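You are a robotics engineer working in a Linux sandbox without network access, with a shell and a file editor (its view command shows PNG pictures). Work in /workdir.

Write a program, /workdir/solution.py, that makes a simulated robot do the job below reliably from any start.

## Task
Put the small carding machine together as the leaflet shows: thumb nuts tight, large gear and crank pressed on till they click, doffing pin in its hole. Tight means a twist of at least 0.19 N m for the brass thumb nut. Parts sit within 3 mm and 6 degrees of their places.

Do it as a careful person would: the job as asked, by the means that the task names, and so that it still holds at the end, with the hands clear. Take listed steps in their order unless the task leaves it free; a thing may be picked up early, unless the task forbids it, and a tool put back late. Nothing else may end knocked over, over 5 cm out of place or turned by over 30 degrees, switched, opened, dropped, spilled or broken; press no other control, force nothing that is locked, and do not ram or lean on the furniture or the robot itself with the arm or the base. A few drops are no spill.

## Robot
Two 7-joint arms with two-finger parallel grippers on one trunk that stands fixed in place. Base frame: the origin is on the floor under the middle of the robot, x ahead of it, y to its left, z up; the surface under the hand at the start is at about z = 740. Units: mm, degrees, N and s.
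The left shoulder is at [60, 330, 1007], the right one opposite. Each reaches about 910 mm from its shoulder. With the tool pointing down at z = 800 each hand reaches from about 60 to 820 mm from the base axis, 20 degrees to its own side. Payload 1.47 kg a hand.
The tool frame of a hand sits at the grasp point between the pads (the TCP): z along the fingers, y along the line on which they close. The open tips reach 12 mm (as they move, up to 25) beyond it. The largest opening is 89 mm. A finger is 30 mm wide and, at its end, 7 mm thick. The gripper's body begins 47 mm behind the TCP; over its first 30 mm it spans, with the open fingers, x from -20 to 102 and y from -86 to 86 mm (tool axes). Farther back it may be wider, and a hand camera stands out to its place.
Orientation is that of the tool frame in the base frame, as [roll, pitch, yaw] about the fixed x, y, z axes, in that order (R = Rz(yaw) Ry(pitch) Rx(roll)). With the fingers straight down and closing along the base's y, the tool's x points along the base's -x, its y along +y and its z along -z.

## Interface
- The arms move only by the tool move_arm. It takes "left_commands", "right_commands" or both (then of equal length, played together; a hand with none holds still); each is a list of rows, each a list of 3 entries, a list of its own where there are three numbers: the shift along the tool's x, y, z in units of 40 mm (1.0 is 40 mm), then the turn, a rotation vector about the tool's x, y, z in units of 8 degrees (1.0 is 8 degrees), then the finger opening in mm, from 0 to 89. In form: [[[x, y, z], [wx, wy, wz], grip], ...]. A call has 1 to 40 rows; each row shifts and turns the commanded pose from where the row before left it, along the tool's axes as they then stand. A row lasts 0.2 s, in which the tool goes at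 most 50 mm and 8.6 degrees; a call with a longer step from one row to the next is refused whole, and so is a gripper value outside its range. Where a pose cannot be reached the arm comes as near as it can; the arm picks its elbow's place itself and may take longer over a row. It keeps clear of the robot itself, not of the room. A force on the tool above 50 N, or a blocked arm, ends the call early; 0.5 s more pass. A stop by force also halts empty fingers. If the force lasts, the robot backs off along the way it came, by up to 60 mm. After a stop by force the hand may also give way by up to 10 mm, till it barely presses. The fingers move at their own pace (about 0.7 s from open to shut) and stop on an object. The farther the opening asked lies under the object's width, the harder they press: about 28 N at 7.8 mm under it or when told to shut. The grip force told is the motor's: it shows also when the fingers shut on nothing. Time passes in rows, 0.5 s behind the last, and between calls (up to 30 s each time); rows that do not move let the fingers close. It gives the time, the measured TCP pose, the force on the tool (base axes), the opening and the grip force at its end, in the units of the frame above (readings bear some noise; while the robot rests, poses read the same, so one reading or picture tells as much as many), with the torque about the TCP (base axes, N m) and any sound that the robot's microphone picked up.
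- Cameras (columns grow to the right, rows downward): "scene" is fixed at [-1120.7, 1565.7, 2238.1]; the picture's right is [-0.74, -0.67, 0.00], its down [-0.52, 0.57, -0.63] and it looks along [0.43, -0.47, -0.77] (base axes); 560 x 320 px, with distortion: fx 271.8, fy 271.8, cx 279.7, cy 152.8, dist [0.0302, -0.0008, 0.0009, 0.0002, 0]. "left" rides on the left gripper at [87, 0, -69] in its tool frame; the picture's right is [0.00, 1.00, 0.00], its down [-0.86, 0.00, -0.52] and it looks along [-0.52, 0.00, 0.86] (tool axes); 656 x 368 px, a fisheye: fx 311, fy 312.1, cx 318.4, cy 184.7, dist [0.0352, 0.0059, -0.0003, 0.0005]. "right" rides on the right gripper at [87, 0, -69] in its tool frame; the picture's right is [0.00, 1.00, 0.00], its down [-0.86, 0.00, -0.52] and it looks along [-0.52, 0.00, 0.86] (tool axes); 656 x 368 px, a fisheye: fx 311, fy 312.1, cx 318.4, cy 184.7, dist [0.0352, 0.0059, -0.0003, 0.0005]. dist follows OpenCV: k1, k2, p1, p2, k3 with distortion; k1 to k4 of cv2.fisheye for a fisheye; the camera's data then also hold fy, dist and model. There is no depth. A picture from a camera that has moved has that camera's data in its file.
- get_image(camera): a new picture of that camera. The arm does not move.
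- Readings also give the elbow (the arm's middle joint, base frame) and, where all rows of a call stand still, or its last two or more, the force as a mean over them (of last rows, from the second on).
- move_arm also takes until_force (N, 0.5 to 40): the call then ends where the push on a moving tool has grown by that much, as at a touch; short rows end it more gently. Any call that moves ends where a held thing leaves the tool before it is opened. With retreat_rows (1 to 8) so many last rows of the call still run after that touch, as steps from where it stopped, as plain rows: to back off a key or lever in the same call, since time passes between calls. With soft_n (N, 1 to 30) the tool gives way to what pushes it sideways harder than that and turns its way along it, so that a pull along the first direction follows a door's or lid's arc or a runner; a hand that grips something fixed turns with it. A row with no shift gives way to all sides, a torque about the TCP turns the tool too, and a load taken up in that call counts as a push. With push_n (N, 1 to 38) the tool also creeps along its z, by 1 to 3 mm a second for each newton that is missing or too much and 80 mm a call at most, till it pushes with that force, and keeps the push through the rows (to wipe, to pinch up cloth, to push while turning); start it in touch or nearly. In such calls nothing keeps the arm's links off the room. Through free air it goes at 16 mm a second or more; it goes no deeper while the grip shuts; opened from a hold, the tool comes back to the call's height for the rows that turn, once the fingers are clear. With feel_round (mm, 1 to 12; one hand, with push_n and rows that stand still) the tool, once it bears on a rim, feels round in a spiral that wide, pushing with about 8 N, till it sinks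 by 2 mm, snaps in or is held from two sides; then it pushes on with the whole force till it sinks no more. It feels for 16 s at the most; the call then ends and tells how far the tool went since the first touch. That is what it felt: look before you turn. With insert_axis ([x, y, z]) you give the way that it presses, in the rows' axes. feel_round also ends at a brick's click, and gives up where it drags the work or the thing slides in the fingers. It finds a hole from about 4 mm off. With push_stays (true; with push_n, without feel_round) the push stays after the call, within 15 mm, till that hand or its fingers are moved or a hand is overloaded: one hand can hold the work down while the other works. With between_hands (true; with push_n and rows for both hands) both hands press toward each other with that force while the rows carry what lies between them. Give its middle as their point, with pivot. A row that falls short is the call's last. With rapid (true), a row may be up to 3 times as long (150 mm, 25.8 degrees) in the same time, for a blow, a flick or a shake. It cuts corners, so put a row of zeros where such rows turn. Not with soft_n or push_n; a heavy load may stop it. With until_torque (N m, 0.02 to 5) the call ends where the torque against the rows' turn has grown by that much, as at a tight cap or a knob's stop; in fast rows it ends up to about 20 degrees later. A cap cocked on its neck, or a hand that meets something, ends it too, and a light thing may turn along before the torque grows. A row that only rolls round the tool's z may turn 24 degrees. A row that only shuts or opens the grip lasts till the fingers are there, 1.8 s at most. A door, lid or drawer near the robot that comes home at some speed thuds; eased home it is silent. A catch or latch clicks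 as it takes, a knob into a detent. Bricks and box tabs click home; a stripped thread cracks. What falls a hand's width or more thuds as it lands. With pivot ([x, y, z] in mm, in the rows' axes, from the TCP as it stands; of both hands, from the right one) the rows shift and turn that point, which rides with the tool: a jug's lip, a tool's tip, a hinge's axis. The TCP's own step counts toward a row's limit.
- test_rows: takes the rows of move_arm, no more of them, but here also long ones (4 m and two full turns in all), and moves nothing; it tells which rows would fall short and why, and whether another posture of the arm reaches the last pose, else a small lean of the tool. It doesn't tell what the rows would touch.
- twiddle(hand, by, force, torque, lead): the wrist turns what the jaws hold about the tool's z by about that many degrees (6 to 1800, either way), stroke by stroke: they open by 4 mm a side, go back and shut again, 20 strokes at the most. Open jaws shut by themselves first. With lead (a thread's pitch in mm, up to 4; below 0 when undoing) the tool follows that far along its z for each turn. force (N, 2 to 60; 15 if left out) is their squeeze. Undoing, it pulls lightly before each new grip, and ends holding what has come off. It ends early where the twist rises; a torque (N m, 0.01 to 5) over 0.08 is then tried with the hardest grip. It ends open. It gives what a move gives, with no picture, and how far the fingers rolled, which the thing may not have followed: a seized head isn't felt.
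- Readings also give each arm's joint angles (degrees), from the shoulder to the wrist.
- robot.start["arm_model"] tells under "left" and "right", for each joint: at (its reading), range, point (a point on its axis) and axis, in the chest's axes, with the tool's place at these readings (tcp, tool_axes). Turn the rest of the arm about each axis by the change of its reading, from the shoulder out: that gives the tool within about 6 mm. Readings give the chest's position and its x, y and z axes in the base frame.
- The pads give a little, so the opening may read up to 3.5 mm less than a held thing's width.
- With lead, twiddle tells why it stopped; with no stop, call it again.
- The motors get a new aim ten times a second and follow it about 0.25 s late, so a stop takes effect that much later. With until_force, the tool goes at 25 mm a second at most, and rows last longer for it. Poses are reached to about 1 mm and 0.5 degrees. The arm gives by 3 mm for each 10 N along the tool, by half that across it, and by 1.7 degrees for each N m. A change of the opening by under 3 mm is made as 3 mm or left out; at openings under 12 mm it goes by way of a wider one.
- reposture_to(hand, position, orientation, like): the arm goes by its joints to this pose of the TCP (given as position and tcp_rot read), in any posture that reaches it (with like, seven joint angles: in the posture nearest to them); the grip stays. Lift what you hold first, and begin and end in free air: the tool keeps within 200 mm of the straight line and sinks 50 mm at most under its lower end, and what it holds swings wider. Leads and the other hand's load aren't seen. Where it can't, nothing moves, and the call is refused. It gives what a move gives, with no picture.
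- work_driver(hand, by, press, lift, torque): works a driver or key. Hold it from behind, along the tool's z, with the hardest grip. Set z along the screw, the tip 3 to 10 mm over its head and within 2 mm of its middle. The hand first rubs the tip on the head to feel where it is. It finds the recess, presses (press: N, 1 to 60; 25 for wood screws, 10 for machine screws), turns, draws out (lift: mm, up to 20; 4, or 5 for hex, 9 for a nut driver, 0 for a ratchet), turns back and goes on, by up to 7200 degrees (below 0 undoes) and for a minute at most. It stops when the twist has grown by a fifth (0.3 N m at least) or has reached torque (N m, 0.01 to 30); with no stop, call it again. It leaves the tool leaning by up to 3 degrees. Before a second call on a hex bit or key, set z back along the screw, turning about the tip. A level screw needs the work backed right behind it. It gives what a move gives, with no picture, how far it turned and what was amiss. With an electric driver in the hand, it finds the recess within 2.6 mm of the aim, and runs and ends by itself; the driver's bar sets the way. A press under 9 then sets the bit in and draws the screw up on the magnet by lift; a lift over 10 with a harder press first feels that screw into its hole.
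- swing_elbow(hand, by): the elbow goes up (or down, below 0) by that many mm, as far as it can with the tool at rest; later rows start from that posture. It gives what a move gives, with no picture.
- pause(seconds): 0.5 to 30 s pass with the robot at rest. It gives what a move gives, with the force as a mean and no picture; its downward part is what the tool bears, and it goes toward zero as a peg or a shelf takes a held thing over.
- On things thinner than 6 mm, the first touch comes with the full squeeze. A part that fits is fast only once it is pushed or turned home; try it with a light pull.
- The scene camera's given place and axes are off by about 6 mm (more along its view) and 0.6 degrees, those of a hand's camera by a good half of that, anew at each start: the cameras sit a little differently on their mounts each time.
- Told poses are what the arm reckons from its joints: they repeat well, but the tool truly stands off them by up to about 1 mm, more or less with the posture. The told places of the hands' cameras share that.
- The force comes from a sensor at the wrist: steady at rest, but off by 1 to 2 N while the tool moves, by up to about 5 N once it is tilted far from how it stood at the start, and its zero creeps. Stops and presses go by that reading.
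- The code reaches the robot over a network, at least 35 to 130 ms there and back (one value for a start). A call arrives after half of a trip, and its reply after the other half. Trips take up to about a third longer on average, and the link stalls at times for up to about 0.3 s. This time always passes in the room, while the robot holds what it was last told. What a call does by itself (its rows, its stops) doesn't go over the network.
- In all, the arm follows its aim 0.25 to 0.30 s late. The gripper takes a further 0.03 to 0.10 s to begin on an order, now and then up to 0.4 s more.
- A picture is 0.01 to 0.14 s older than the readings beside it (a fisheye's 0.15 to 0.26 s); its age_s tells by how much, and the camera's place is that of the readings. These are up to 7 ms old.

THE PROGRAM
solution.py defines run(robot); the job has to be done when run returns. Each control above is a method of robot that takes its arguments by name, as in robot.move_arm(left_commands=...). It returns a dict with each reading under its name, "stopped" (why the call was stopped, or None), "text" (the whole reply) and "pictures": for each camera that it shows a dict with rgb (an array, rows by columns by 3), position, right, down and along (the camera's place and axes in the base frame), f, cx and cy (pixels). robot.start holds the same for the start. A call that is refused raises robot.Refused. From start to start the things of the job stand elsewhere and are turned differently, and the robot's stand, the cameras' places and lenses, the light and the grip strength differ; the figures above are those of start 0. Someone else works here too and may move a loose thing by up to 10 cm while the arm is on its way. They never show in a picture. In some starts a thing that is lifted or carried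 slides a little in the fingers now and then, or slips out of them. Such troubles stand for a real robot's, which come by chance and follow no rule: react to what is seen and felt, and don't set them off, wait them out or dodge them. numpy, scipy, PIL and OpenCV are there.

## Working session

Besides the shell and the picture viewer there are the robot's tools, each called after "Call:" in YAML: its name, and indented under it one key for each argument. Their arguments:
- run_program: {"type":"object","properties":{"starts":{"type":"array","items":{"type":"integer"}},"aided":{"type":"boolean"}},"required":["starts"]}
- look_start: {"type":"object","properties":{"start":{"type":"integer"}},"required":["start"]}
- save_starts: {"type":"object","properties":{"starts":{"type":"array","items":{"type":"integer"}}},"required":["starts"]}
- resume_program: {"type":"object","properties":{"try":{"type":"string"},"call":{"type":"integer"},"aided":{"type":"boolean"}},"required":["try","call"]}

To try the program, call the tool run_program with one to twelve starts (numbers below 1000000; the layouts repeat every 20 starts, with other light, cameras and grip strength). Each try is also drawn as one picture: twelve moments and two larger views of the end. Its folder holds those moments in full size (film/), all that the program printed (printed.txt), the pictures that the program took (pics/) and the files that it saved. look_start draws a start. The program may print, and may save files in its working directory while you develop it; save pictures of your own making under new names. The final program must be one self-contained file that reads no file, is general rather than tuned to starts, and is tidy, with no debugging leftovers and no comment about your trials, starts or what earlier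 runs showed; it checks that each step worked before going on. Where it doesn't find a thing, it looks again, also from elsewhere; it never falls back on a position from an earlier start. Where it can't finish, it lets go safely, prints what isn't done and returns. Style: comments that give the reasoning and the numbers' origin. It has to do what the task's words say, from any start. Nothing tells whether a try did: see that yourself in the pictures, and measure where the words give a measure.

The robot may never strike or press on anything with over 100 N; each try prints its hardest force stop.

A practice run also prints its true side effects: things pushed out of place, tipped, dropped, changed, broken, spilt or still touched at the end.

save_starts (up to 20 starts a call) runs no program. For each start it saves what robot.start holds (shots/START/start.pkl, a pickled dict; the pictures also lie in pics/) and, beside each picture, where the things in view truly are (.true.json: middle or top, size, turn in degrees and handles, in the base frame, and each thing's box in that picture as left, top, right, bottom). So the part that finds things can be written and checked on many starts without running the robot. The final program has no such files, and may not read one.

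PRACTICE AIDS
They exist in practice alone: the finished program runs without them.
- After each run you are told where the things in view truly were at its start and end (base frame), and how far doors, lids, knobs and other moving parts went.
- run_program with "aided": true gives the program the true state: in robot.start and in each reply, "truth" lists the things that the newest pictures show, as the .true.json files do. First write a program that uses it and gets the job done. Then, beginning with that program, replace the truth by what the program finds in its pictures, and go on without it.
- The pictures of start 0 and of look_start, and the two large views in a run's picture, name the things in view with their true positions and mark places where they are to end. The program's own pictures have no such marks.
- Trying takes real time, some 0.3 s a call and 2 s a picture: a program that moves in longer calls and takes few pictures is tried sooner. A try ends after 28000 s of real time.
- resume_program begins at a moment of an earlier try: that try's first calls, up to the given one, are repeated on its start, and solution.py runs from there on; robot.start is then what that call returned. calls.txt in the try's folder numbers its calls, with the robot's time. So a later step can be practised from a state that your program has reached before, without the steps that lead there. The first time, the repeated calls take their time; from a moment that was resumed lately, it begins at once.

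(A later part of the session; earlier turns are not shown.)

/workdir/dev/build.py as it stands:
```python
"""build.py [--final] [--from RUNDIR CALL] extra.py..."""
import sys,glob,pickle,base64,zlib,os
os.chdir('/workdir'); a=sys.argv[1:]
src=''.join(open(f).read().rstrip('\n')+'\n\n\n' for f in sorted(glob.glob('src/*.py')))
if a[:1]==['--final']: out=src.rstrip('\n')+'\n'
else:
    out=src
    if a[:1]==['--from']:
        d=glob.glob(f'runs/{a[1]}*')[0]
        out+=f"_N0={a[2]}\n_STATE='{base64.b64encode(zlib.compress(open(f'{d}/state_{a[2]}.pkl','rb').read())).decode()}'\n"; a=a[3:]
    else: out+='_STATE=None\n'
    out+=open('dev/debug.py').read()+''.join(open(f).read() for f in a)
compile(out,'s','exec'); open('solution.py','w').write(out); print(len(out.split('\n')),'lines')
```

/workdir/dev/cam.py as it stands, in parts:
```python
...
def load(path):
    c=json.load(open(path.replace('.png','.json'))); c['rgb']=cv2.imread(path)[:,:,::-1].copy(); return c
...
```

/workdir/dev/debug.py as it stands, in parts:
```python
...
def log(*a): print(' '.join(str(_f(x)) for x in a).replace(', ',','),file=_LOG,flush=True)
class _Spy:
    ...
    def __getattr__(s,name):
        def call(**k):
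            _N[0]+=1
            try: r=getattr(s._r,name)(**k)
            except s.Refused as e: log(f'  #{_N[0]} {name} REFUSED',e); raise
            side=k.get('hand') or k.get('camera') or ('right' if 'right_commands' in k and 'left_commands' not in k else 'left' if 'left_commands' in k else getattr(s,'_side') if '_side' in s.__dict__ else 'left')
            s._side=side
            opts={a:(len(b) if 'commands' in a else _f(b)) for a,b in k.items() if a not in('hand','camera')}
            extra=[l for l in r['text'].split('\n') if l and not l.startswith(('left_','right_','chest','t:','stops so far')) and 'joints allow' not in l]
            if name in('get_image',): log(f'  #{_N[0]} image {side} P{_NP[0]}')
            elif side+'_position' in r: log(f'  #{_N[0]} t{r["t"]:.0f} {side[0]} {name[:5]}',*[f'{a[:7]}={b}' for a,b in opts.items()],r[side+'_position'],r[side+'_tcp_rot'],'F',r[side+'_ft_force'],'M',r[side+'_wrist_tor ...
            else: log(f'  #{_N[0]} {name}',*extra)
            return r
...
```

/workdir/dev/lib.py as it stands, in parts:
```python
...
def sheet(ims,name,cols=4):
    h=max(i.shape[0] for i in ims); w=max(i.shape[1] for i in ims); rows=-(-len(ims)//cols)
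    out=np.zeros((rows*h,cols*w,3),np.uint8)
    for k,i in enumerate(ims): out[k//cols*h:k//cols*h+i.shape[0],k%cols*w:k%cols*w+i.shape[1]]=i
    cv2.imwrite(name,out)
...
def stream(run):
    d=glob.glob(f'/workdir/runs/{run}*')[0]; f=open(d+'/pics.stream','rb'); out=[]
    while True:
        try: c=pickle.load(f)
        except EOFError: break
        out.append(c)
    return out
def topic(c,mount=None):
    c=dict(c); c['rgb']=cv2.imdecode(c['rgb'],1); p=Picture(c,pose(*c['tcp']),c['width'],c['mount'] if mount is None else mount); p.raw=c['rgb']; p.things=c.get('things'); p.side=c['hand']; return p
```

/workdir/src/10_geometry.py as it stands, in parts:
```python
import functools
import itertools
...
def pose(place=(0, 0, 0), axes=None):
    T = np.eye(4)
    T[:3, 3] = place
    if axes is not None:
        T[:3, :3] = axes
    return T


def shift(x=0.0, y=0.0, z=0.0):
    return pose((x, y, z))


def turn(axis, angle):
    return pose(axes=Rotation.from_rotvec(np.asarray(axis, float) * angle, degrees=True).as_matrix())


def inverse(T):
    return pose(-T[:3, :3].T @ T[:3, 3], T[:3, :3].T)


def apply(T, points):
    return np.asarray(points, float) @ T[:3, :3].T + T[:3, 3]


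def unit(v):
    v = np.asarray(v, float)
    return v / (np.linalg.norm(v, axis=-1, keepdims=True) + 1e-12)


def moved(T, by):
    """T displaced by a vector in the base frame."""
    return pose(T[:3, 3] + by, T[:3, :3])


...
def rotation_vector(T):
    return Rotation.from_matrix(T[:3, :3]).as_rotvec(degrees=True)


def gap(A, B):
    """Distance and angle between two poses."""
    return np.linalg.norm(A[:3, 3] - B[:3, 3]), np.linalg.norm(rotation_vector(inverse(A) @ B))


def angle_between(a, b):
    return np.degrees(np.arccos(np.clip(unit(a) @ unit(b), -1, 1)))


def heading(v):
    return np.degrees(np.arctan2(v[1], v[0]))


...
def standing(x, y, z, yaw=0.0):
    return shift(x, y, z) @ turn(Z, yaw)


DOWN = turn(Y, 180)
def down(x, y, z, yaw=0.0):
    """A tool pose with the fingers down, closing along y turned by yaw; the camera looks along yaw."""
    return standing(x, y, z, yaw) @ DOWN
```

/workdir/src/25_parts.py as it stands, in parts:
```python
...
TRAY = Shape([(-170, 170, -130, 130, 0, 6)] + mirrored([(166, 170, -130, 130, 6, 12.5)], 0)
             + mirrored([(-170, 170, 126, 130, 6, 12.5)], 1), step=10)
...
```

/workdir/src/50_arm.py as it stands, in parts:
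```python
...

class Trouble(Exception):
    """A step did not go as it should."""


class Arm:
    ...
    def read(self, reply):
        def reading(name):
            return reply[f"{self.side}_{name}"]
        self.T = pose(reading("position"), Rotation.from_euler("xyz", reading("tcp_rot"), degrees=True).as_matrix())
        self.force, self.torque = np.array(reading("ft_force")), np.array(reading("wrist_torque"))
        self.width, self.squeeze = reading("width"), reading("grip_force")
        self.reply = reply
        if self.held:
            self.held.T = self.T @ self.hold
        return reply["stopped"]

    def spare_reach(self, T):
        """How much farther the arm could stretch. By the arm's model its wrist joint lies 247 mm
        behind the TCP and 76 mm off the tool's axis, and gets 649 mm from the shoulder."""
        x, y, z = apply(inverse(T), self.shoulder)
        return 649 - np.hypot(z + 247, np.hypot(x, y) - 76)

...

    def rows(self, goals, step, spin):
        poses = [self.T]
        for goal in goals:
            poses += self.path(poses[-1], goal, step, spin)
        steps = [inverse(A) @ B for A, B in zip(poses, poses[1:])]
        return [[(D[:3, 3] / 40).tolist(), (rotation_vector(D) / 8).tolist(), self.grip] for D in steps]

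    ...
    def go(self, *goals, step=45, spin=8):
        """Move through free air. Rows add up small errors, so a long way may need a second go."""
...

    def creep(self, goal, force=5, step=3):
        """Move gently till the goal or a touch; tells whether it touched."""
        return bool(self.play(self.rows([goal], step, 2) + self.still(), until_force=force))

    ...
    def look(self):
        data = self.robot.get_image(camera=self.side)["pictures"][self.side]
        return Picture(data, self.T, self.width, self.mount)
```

View /workdir/tmp/a.png

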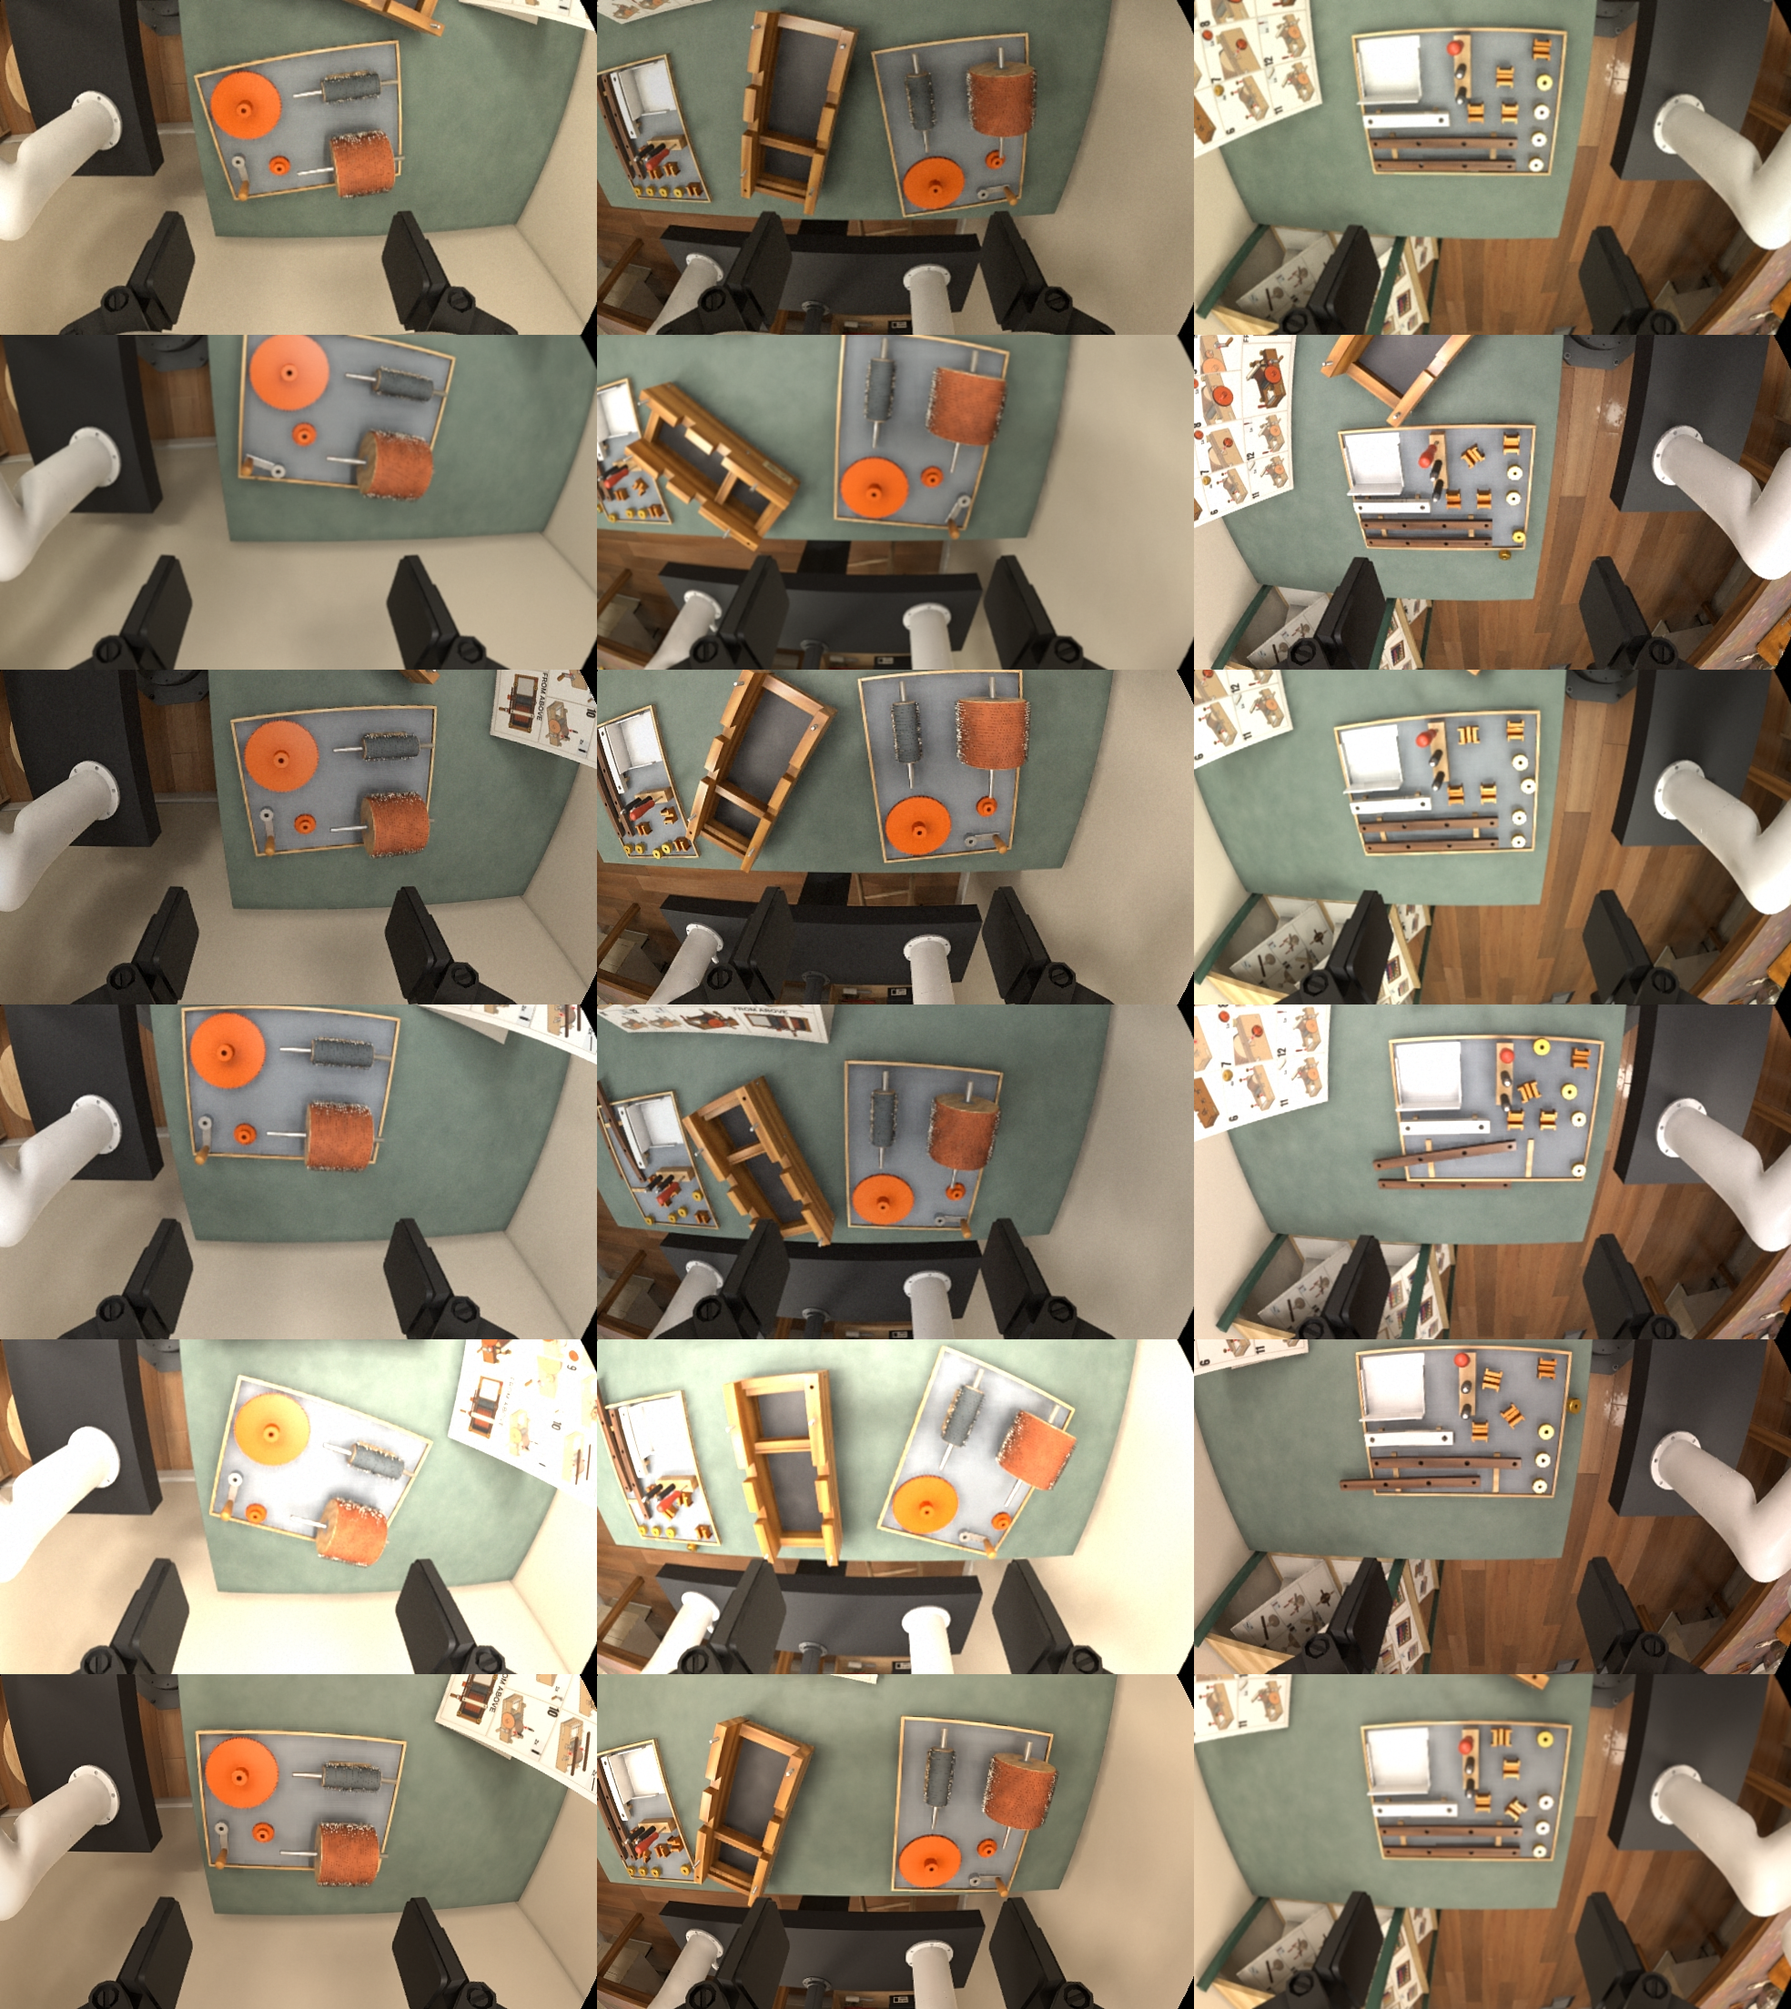

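```bash
cd /workdir && head -24 runs/008_start14/log.txt | cut -c1-260; python3 - <<'E'
import json,glob,numpy as np
print(open(glob.glob('shots/0/pics/*scene.true.json')[0]).read()[:900])
E
```

```text
  #1 t6 r move_ right_c=26 [329.8, -450.3, 999.9] [-179.9, -0.1, 0.1] F [0.2, 0.2, 0.1] M [-0.03, 0.03, 0.0] w 88.9 0.0 q [-2, -38, -17, 143, -11, 74, -13] right joints allow a turn about the tool's z of: [280.0, -230.0]
grasp <[444.9, -40.2, 794.0] hx-108.5 z[0.0, 0.0, -1.0]> clear -0.0 twist -64.62
  #2 t11 l move_ left_co=19 [444.3, -41.0, 854.2] [179.9, 0.0, -108.7] F [0.2, 0.2, 0.4] M [-0.02, 0.03, 0.0] w 39.8 0.0 q [46, 20, -2, 111, 1, 49, -65] left joints allow a turn about the tool's z of: [120.0, -280.0]
  #3 image left P0
refit frame <[493.9, -55.8, 739.9] hx-18.4 z[0.0, -0.004, 1.0]> moved [0.17, 0.7, -0.12] [0.23, 0.02, 0.07] sd [0.06, 0.05, 0.07, 0.06, 0.04, 0.03] agree 0.69
  #4 t12 l move_ left_co=3 [445.7, -39.9, 819.0] [180.0, 0.0, -108.2] F [0.0, -0.2, -0.4] M [0.02, 0.01, 0.0] w 39.8 0.0 q [46, 23, -2, 112, 1, 44, -65] left joints allow a turn about the tool's z of: [150.0, -280.0]
  #5 t13 l move_ left_co=2 [444.8, -39.3, 819.1] [-179.9, 0.5, -108.2] F [-0.1, 0.2, 0.0] M [-0.03, -0.01, 0.0] w 39.8 0.1 q [46, 23, -2, 112, 0, 45, -65] left joints allow a turn about the tool's z of: [150.0, -280.0]
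  #6 t14 l move_ left_co=2 [445.5, -40.2, 819.1] [180.0, 0.0, -108.7] F [-0.3, 0.0, 0.1] M [-0.01, -0.04, 0.0] w 39.8 0.1 q [48, 23, -4, 112, 2, 44, -66] left joints allow a turn about the tool's z of: [150.0, -280.0]
  #7 t15 l move_ left_co=2 [444.9, -39.6, 818.9] [179.5, 0.1, -108.7] F [-0.3, 0.0, 0.1] M [0.0, -0.04, 0.0] w 39.8 0.0 q [48, 23, -4, 112, 2, 45, -67] left joints allow a turn about the tool's z of: [150.0, -280.0]
  #8 t18 l move_ left_co=8 until_f=6 [444.8, -39.6, 793.3] [-179.9, 0.3, -108.3] F [-0.2, 0.0, -0.2] M [-0.01, -0.03, 0.01] w 39.8 0.0 q [48, 26, -4, 113, 2, 41, -66] left joints allow a turn about the tool's z of: [150.0, -280.0]
  #9 t19 l move_ left_co=2 [445.5, -39.6, 793.3] [-179.8, 0.3, -108.4] F [1.4, -0.3, 0.8] M [0.06, -0.02, -0.06] w 16.8 27.6 q [48, 26, -4, 113, 2, 41, -66] left joints allow a turn about the tool's z of: [150.0, -280.0]
  #10 t22 l move_ left_co=8 [444.7, -39.5, 819.1] [180.0, 0.5, -108.2] F [-0.2, 0.1, -16.8] M [0.29, 0.52, 0.02] w 19.1 27.7 q [48, 23, -4, 112, 1, 45, -65] left joints allow a turn about the tool's z of: [150.0, -280.0]
  #11 t23 l pause seconds=0.5 [444.6, -39.4, 819.2] [180.0, 0.5, -108.2] F [0.2, 0.0, -16.9] M [0.24, 0.58, -0.02] w 19.1 27.9 q [48, 23, -4, 112, 1, 45, -65]
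  #12 image left P1
  #13 t26 l move_ left_co=8 [399.1, 39.4, 818.5] [-179.6, 0.1, -89.8] F [-0.5, -0.1, -15.8] M [-0.12, 0.47, -0.09] w 19.1 27.7 q [48, 9, -7, 133, 1, 38, -50] left joints allow a turn about the tool's z of: [130.0, -230.0]
  #14 t27 l pause seconds=0.5 [399.0, 39.5, 818.4] [-179.7, 0.1, -89.8] F [-0.9, 0.3, -15.4] M [-0.1, 0.52, -0.04] w 19.1 28.0 q [48, 9, -7, 133, 1, 38, -50]
  #15 image left P2
  #16 t29 l move_ left_co=6 [399.7, 40.0, 798.5] [-179.4, 0.1, -89.7] F [-1.8, 0.9, -14.7] M [-0.15, 0.32, 0.03] w 17.2 28.1 q [47, 12, -7, 134, 2, 34, -50] left joints allow a turn about the tool's z of: [130.0, -270.0]
  #17 t31 l move_ left_co=8 until_f=8 [399.5, 40.3, 797.5] [-179.2, 0.0, -89.9] F [0.3, -0.6, -15.1] M [-0.08, 0.24, 0.0] w 17.2 27.7 q [47, 12, -6, 134, 2, 34, -50] left joints allow a turn about the tool's z of: [130.0, -270.0] stopped in row 5 (left hand): 
  #18 t32 l pause seconds=0.5 [399.6, 40.4, 797.5] [-179.5, 0.0, -90.0] F [-1.4, 1.6, -12.0] M [0.19, 0.12, 0.3] w 16.8 28.0 q [47, 12, -6, 134, 2, 34, -51]
  #19 t34 l move_ left_co=2 [399.9, 40.8, 796.1] [-179.9, 0.1, -90.5] F [-0.4, 0.1, 0.2] M [-0.02, -0.06, 0.0] w 39.8 0.1 q [47, 12, -6, 134, 2, 34, -52] left joints allow a turn about the tool's z of: [130.0, -270.0]
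  #20 t36 l move_ left_co=9 [398.6, 40.5, 915.8] [-179.9, 0.1, -90.5] F [-0.2, 0.1, 0.3] M [-0.02, -0.03, 0.0] w 39.8 0.1 q [46, -1, -6, 127, 0, 54, -50] left joints allow a turn about the tool's z of: [120.0, -220.0]
  #21 image left P3
refit frame <[451.5, 39.5, 744.2] hx0.1 z[-0.005, -0.001, 1.0]> moved [0.61, -0.53, -0.12] [0.17, -0.1, 0.14] sd [0.08, 0.06, 0.09, 0.07, 0.07, 0.03] agree 0.45
{"time_s": 0.0, "things": [{"name": "carder frame", "centre": [530.0, -68.0, 792.0], "size": [320.0, 140.0, 105.0], "yaw": -17.0, "tilt": 0, "foot_top_z": [740.0, 845.0], "box": [252, 50, 281, 75]}, {"name": "bronze bearing block", "centre": [461.0, 321.0, 757.0], "size": [32.0, 25.0, 22.0], "yaw": -90.0, "tilt": 0, "foot_top_z": [746.0, 768.0]}, {"name": "bronze bearing block", "centre": [416.0, 260.0, 757.0], "size": [32.0, 25.0, 22.0], "yaw": -90.0, "tilt": 0, "foot_top_z": [746.0, 768.0]}, {"name": "bronze bearing block", "centre": [406.0, 320.0, 757.0], "size": [32.0, 25.0, 22.0], "yaw": -90.0, "tilt": 0, "foot_top_z": [746.0, 768.0]}, {"name": "bronze bearing block", "centre": [362.0, 215.0, 757.0], "size": [32.0, 25.0, 22.0], "yaw": -90.0, "tilt": 0, "foot_top_z": [746.0, 768.0]}, {"name": "white feed pan", "centre": [601.0, 245.0, 767.0], "size": [98.0, 102.0, 42.0], "yaw": -90.0
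```

```bash
cd /workdir && python3 - <<'E'
exec(open('dev/lib.py').read())
import json
ims=[]
for i in range(20):
    tr={}
    for f in glob.glob(f'shots/{i}/pics/*.true.json'):
        d=json.load(open(f)); d=d['things'] if isinstance(d,dict) else d
        for t in d: tr[t['name']]=t
    if i==0: print(list(tr))
    get=lambda n:[t for k,t in tr.items() if n in k][0]
    pan,drum,fr=get('pan'),get('drum'),get('frame')
    lt=standing(*pan['centre'][:2],740,pan['yaw']+90)@shift(-110.4,70.6,0)
    rt=standing(*drum['centre'][:2],740,drum['yaw']+90)@shift(-64,58.5,0)
    F=standing(*fr['centre'][:2],740,fr['yaw'])
    lo=apply(lt,TRAY.corners)[:,1].min(); hi=apply(rt,TRAY.corners)[:,1].max()
    print(i,'L',np.round(lt[:2,3]),round(heading(lt[:3,0])),'R',np.round(rt[:2,3]),round(heading(rt[:3,0])),'F',np.round(F[:2,3]),round(fr['yaw']),'gap',round(lo),round(hi),round(lo-hi))
E
```

```text
['carder frame', 'bronze bearing block', 'white feed pan', 'small toothed roller', 'large toothed drum', 'dark cap rail', 'black brush post', 'small orange gear', 'small packing brush', 'red doffing pin', 'brass thumb nut']
0 L [491. 316.] 0 R [ 482. -358.] 10 F [530. -68.] -17 gap 186 -200 386
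1 L [531. 415.] 0 R [ 540. -269.] -6 F [516. 101.] 49 gap 285 -122 407
2 L [527. 340.] 2 R [ 542. -327.] 7 F [554.   4.] -34 gap 204 -177 381
3 L [431. 315.] 0 R [ 446. -280.] -3 F [434.   1.] -162 gap 185 -142 326
4 L [560. 197.] 4 R [ 565. -495.] -4 F [ 533. -184.] 7 gap 55 -354 409
5 L [481. 415.] 0 R [ 500. -259.] 11 F [527.  85.] -89 gap 285 -99 383
6 L [481. 278.] -1 R [ 494. -377.] -17 F [495. -63.] -179 gap 145 -203 348
7 L [475. 348.] 0 R [ 464. -366.] -2 F [482.  30.] -27 gap 218 -230 448
8 L [441. 385.] 1 R [ 450. -299.] 1 F [463.  39.] -88 gap 252 -166 417
9 L [581. 215.] 0 R [ 588. -470.] 0 F [ 604. -133.] -24 gap 85 -340 425
10 L [481. 365.] 0 R [ 500. -317.] -5 F [506.  -7.] -170 gap 235 -173 407
11 L [481. 365.] 0 R [ 473. -277.] -1 F [483.  39.] -45 gap 235 -144 379
12 L [581. 215.] 0 R [ 595. -463.] -1 F [576. -98.] 18 gap 85 -330 415
13 L [531. 265.] 0 R [ 540. -422.] 0 F [543.  13.] 1 gap 135 -292 426
14 L [481. 315.] 0 R [ 498. -363.] 9 F [495. -57.] -19 gap 185 -208 393
15 L [481. 365.] 0 R [ 471. -266.] -6 F [478. -12.] -178 gap 235 -119 354
16 L [593. 230.] 1 R [ 619. -462.] 5 F [ 590. -104.] -120 gap 97 -318 415
17 L [481. 415.] 0 R [ 522. -249.] -2 F [514.  83.] 10 gap 285 -113 398
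18 L [487. 222.] 1 R [ 484. -450.] 4 F [ 504. -119.] 140 gap 89 -309 397
19 L [420. 438.] 6 R [ 447. -238.] -11 F [461. 130.] -161 gap 291 -78 369
```

```bash
cd /workdir && python3 - <<'E'
exec(open('dev/lib.py').read())
ims=[]
for n,ks in ((21,(16,17,18)),(26,(16,17,18)),(29,(-4,-3,-2)),(26,(6,7,8))):
    S=stream(f'017_start{n}')
    for k in ks: ims.append(topic(S[k]).raw[:,:,::-1])
sheet(ims,'tmp/a.png',3)
E
```

```text
(no output)
```

View /workdir/tmp/a.png

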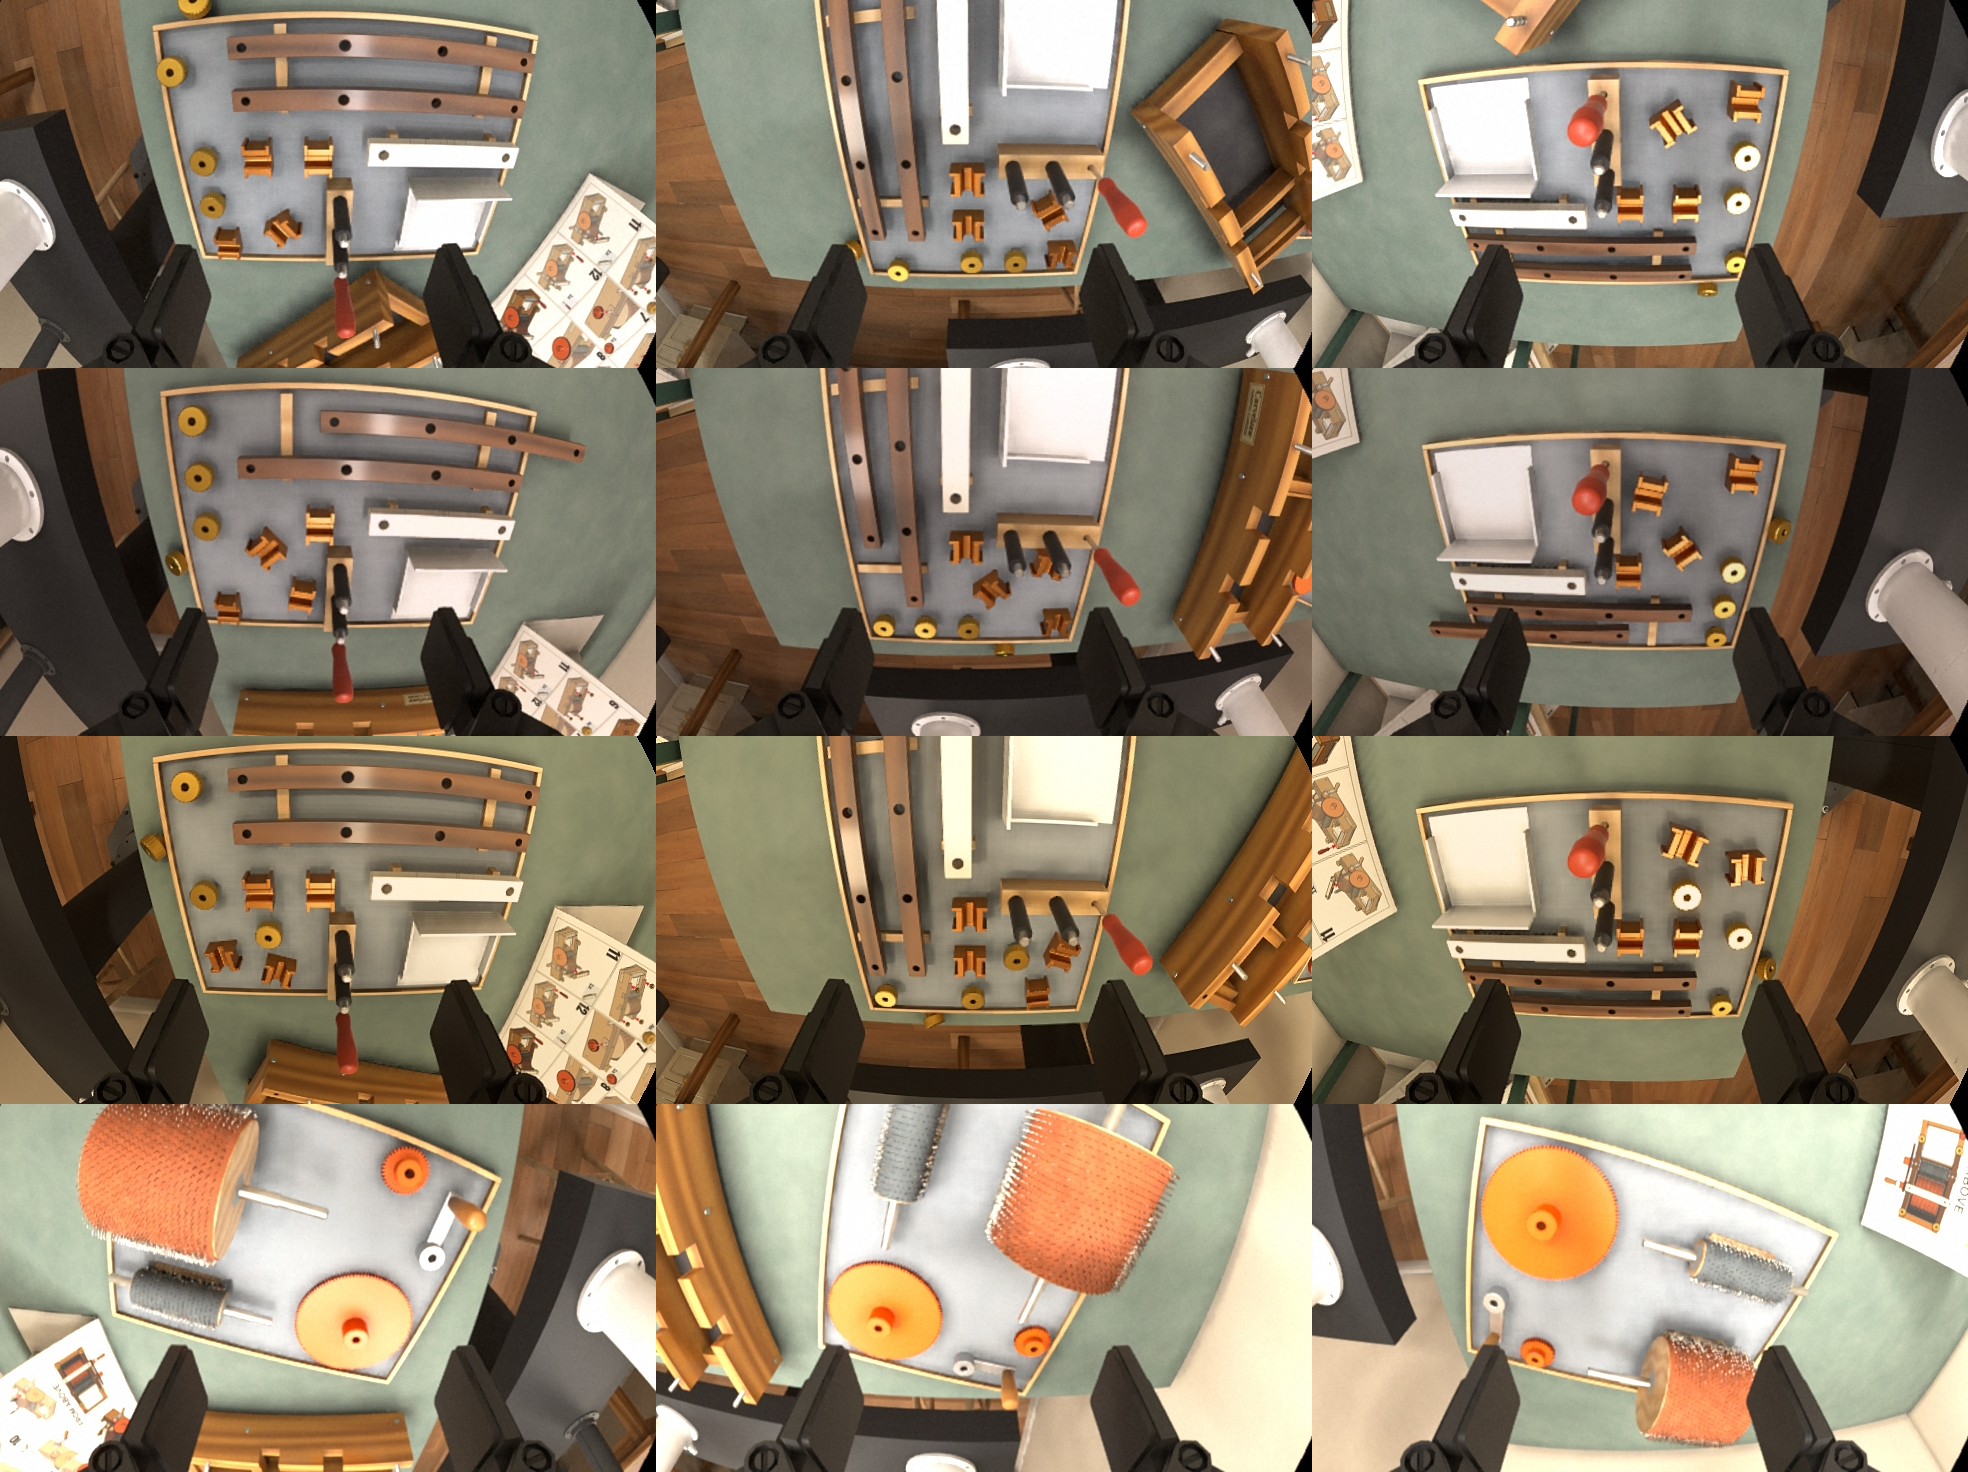

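```bash
cd /workdir
python3 - <<'E'
s=open('/workdir/src/50_arm.py').read()
a=s.index('    def spare_reach'); b=s.index('    def rows(')
new='''    def posture(self, T):
        """Joint angles, elbow and wrist for a tool pose, with the elbow upright over the line from
        shoulder to wrist; None beyond reach. The wrist's offset depends on where the forearm
        comes from, hence the few rounds."""
        x, _, z = T[:3, :3].T
        offset = unit(np.cross(z, np.cross(T[:3, 3] - self.shoulder + 300 * Z * z[2], z)))
        for _ in range(5):
            wrist = T[:3, 3] - HAND_LENGTH * z - WRIST_OFFSET * offset
            way = wrist - self.shoulder
            span = np.clip(np.linalg.norm(way), 150, UPPER_ARM + FOREARM - 1)
            slope = np.arccos(unit(way)[2])
            upper = slope - np.arccos((span ** 2 + UPPER_ARM ** 2 - FOREARM ** 2) / (2 * span * UPPER_ARM))
            fore = slope + np.arccos((span ** 2 + FOREARM ** 2 - UPPER_ARM ** 2) / (2 * span * FOREARM)) + FOREARM_BEND
            out = unit(way * (1, 1, 0))
            axis = out * np.sin(fore) + Z * np.cos(fore)
            hinge = unit(np.cross(axis, z))
            offset = np.cross(z, hinge)
        if not 200 < np.linalg.norm(way) < UPPER_ARM + FOREARM - 6:
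            return None
        q = np.array([heading(out), np.degrees(upper - UPPER_BEND), 0, np.degrees(fore - upper + UPPER_BEND),
                      angle_about(axis, np.cross(Z, out), hinge), angle_between(axis, z), angle_about(z, offset, x)])
        q[::2] *= -self.outward
        return Posture(q, self.shoulder + UPPER_ARM * (out * np.sin(upper) + Z * np.cos(upper)), wrist)

    def axes_at(self, q):
        """The tool's orientation at these joint angles."""
        signed = np.where(np.arange(7) % 2, q, -self.outward * np.asarray(q))
        return functools.reduce(np.matmul, map(turn, (Z, Y, Z, Y, Z, Y, Z), signed))[:3, :3]

    def path(self, A, B, step, spin):
        """Poses from A to B, at most step and spin apart. Large turns go the way round that the
        last joint allows."""
        distance, angle = gap(A, B)
        a, b = self.posture(A), self.posture(B)
        if a and b and abs(a.joints[6] - b.joints[6]) > 120 and angle > 15:
            half = pose((A[:3, 3] + B[:3, 3]) / 2, self.axes_at((a.joints + b.joints) / 2))
            return self.path(A, half, step, spin) + self.path(half, B, step, spin)
        count = 1 + int(max(distance / step, angle / spin))
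        return [between(A, B, (k + 1) / count) for k in range(count)]

'''
s=s[:a]+new+s[b:]
s=s.replace('''class Trouble(Exception):''','''# From robot.start["arm_model"]: the links' lengths and how far each is bent off its own axis,
# and the wrist joint's place behind the TCP and beside the tool's axis.
UPPER_ARM, UPPER_BEND, FOREARM, FOREARM_BEND = 297.7, np.radians(10.2), 351.2, np.radians(12.7)
HAND_LENGTH, WRIST_OFFSET = 247.0, 76.0

Posture = collections.namedtuple("Posture", "joints elbow wrist")


class Trouble(Exception):''')
s=s.replace('''        self.reply = reply
''','''        self.joints = np.array(reading("joint angles"))
        self.reply = reply
''')
s=s.replace('''    def creep(''','''    def straighten(self, T):
        """Go to T by the joints, so as to arrive with the elbow upright."""
        angles = Rotation.from_matrix(T[:3, :3]).as_euler("xyz", degrees=True)
        self.read(self.robot.reposture_to(hand=self.side, position=T[:3, 3].tolist(), orientation=angles.tolist(),
                                          like=self.posture(T).joints.tolist()))

    def creep(''')
open('/workdir/src/50_arm.py','w').write(s)
g=open('/workdir/src/10_geometry.py').read()
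g=g.replace('import functools','import collections\nimport functools')
g=g.replace('''def heading(v):''','''def angle_about(axis, a, b):
    """The turn about axis that takes a to b."""
    return np.degrees(np.arctan2(np.cross(a, b) @ axis, a @ b - (a @ axis) * (b @ axis)))


def between(A, B, share):
    return pose(A[:3, 3] + (B - A)[:3, 3] * share, (A @ turn(rotation_vector(inverse(A) @ B), share))[:3, :3])


def heading(v):''')
g=g.replace('''    return pose(axes=Rotation.from_rotvec(np.asarray(axis, float) * angle, degrees=True).as_matrix())''','''    return pose(axes=cv2.Rodrigues(np.radians(angle) * np.asarray(axis, float))[0])''')
open('/workdir/src/10_geometry.py','w').write(g)
E
sed -i "s/'q7',round(r\[side+'_joint angles'\]\[6\]),'el',\[round(q) for q in r\[side+'_elbow'\]\]/'q',[round(q) for q in r[side+'_joint angles']],'ely',round(r[side+'_elbow'][1])/" dev/debug.py
python3 - <<'E'
exec(open('/workdir/dev/lib.py').read())
np.set_printoptions(suppress=True,precision=1,linewidth=200)
class R: pass
for i in (5,16,17,18,1):
    r=R(); r.start=pickle.load(open(f'shots/{i}/start.pkl','rb'))
    for s in ('left','right'):
        A=Arm(r,s); p=A.posture(A.T); print(s,A.joints,p.joints,p.elbow,r.start[s+'_elbow'],gap(pose(A.T[:3,3],A.axes_at(A.joints)),A.T)[1].round(2),gap(pose(A.T[:3,3],A.axes_at(p.joints)),A.T)[1].round(2))
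A=Arm(r,'right')
for fy in (-20,0,10,20,30):
  for tau in (10,20):
    F=standing(480,40,740,fy); G=F@pose((60,-75,78),np.array([(0,0,-1),(1,0,0),(0,-1,0)]).T)@standing(0,0,12,0)@DOWN@turn(Y,-tau)@shift(0,0,-24.8)
    print(fy,tau,A.posture(G))
import time; t=time.time()
for k in range(100): A.posture(G)
print((time.time()-t)*10,'ms')
E
```

```text
left [  56.8  -42.5  -30.5  121.7  -20.4   96.3 -148.8] [   6.7  -33.8   -0.   122.9   -0.2   90.9 -173.1] [ -58.3  344.  1279.8] [-8.0, 482.0, 1254.0] 179.97 180.0
right [  38.3   -6.4    3.8  110.7    0.5   75.7 -138.1] [  42.3   -6.4    0.   110.7   -0.    75.8 -137.7] [  74.5 -316.8 1304.1] [73.0, -315.1, 1304.1] 179.95 180.0
left [  49.7  -15.5  -11.1  114.5   -3.    80.7 -140.4] [  36.7  -15.2   -0.   114.5    0.    80.7 -143.1] [  39.2  345.5 1303.6] [48.9, 358.0, 1303.0] 179.92 180.0
right [  77.3  -37.8  -42.3  117.6  -24.4   92.1 -139.4] [  15.4  -24.4    0.   119.    -0.1   85.4 -164.6] [ -10.2 -349.4 1295.6] [62.1, -482.9, 1262.2] 179.94 180.0
left [-80.8 -13.7  56.4 103.9  11.5  83.8 153.6] [-16.7  -6.9  -0.  104.2   0.   82.7 163.3] [  76.2  334.9 1304.2] [97.0, 281.9, 1298.9] 180.0 180.0
right [  30.1   -5.5   -0.3  113.    -0.1   72.6 -150.2] [  29.8   -5.6    0.   112.9   -0.1   72.7 -150.2] [  80.8 -318.1 1303.7] [81.1, -318.0, 1304.2] 179.97 180.0
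left [  39.2  -17.    -3.2  112.3   -0.9   84.7 -143.8] [  35.3  -17.    -0.   112.2   -0.    84.8 -144.7] [  31.2  350.5 1302.6] [34.0, 355.0, 1303.0] 179.98 180.0
right [-60.  -17.2  45.3 117.1  12.5  75.5 160.8] [ -8.4 -11.6   0.  117.4   0.   74.2 171.6] [  52.8 -328.9 1304.6] [66.9, -267.0, 1298.1] 179.98 180.0
left [  69.4  -49.   -35.5  120.5  -26.5  101.4 -141.3] [   6.   -34.3   -0.   122.4   -0.    91.9 -174. ] [ -60.7  342.6 1278.8] [20.9, 521.0, 1231.9] 179.97 180.0
right [  26.9    4.7    9.8   87.    -0.8   88.3 -143.3] [  36.1    4.6    0.    87.    -0.    88.3 -143.9] [ 121.5 -285.1 1294.8] [122.9, -288.2, 1295.1] 179.99 180.0
-20 10 Posture(joints=array([   5.8,   26.2,    0. ,  138.2,  112.5,   73.6, -165.4]), elbow=array([ 235.6, -312.1, 1246.8]), wrist=array([ 401.3, -295.2,  937.6]))
-20 20 Posture(joints=array([  10. ,   19.3,    0. ,  138.8,  110.7,   60.5, -158.2]), elbow=array([ 204.3, -304.6, 1266.2]), wrist=array([ 400.8, -269.9,  977.2]))
0 10 Posture(joints=array([   3.5,   38.5,    0. ,  114.9,   88.6,   79.5, -153. ]), elbow=array([ 283.2, -316.4, 1203.5]), wrist=array([ 505.3, -302.9,  931.8]))
0 20 Posture(joints=array([   6.4,   32.2,    0. ,  117.2,   84.9,   69.6, -147.4]), elbow=array([ 259.6, -307.5, 1226.7]), wrist=array([ 498.9, -280.5,  971. ]))
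10 10 Posture(joints=array([   4. ,   46. ,    0. ,  100.9,   79.5,   84.9, -147. ]), elbow=array([ 306.7, -312.8, 1172.7]), wrist=array([ 557.8, -295.2,  927.9]))
10 20 Posture(joints=array([   6.5,   39.8,    0. ,  104. ,   75.1,   76. , -142.6]), elbow=array([ 286.5, -304.3, 1198.5]), wrist=array([ 549.4, -274.5,  967.6]))
20 10 Posture(joints=array([   5.2,   54.8,    0. ,   84.6,   72.3,   91.8, -140.9]), elbow=array([ 328.6, -305.3, 1133. ]), wrist=array([ 609.1, -279.5,  923.3]))
20 20 Posture(joints=array([   7.3,   48.3,    0. ,   88.8,   67.3,   83.7, -138.1]), elbow=array([ 311.8, -297.5, 1162.5]), wrist=array([ 599.1, -260.5,  964. ]))
30 10 Posture(joints=array([   7. ,   66.1,    0. ,   63.7,   67.3,  100.6, -134. ]), elbow=array([ 347.1, -294.7, 1077.3]), wrist=array([ 657.3, -256.6,  917.1]))
30 20 Posture(joints=array([   8.8,   58.7,    0. ,   70. ,   61.3,   92.9, -133.3]), elbow=array([ 334.5, -287.3, 1114. ]), wrist=array([ 646.3, -238.8,  959.9]))
0.42841672897338867 ms
```

```bash
cd /workdir && python3 - <<'E'
s=open('/workdir/src/50_arm.py').read()
s=s.replace("-self.outward * np.asarray(q))\n","-self.outward * np.asarray(q)) + (0, 0, 0, 0, 0, 0, 180)\n")
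open('/workdir/src/50_arm.py','w').write(s)
E
cat > dev/s2.py <<'E'
def run(robot):
    truth=robot.start['truth']; truth=truth['things'] if isinstance(truth,dict) else truth
    _pk.dump(truth,open('truth.pkl','wb'))
    get=lambda n:[t for t in truth if n in t['name']][0]
    robot=_Spy(robot); L,R=Arm(robot,'left'),Arm(robot,'right')
    pan,drum,fr=get('pan'),get('drum'),get('frame')
    lt=standing(*pan['centre'][:2],740,pan['yaw']+90)@shift(-110.4,70.6,0)
    rt=standing(*drum['centre'][:2],740,drum['yaw']+90)@shift(-64,58.5,0)
    def view(A,T):
        try: A.go(T); A.look()
        except Trouble as e: log('TROUBLE',e)
    for A in (L,R):
        try: A.straighten(down(400,300*A.outward,1130,180))
        except robot.Refused as e: log('TROUBLE',e)
    for A,tray in ((R,rt),(L,lt)):
        s=A.outward
        for x,y,yaw in ((380,250,45),(480,130,90),(620,240,180),(480,330,270),(380,300,315)): view(A,down(x,y*s,1130,yaw*s))
        c=fr['centre']
        view(A,down(c[0]-30,c[1]+70*s,1010,270*s))
        at=lambda x,y,yaw,z=950: down(*apply(tray,[x,y*s,0])[:2],z,yaw*s)
        for v in ((-30,40,270),(50,0,180),(-30,-70,90),(-70,-20,40)): view(A,at(*v))
        A.go(moved(A.T,Z*100)); A.go(down(360,330*s,1100,180))
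E
python3 dev/build.py dev/s2.py
```

```text
666 lines
```

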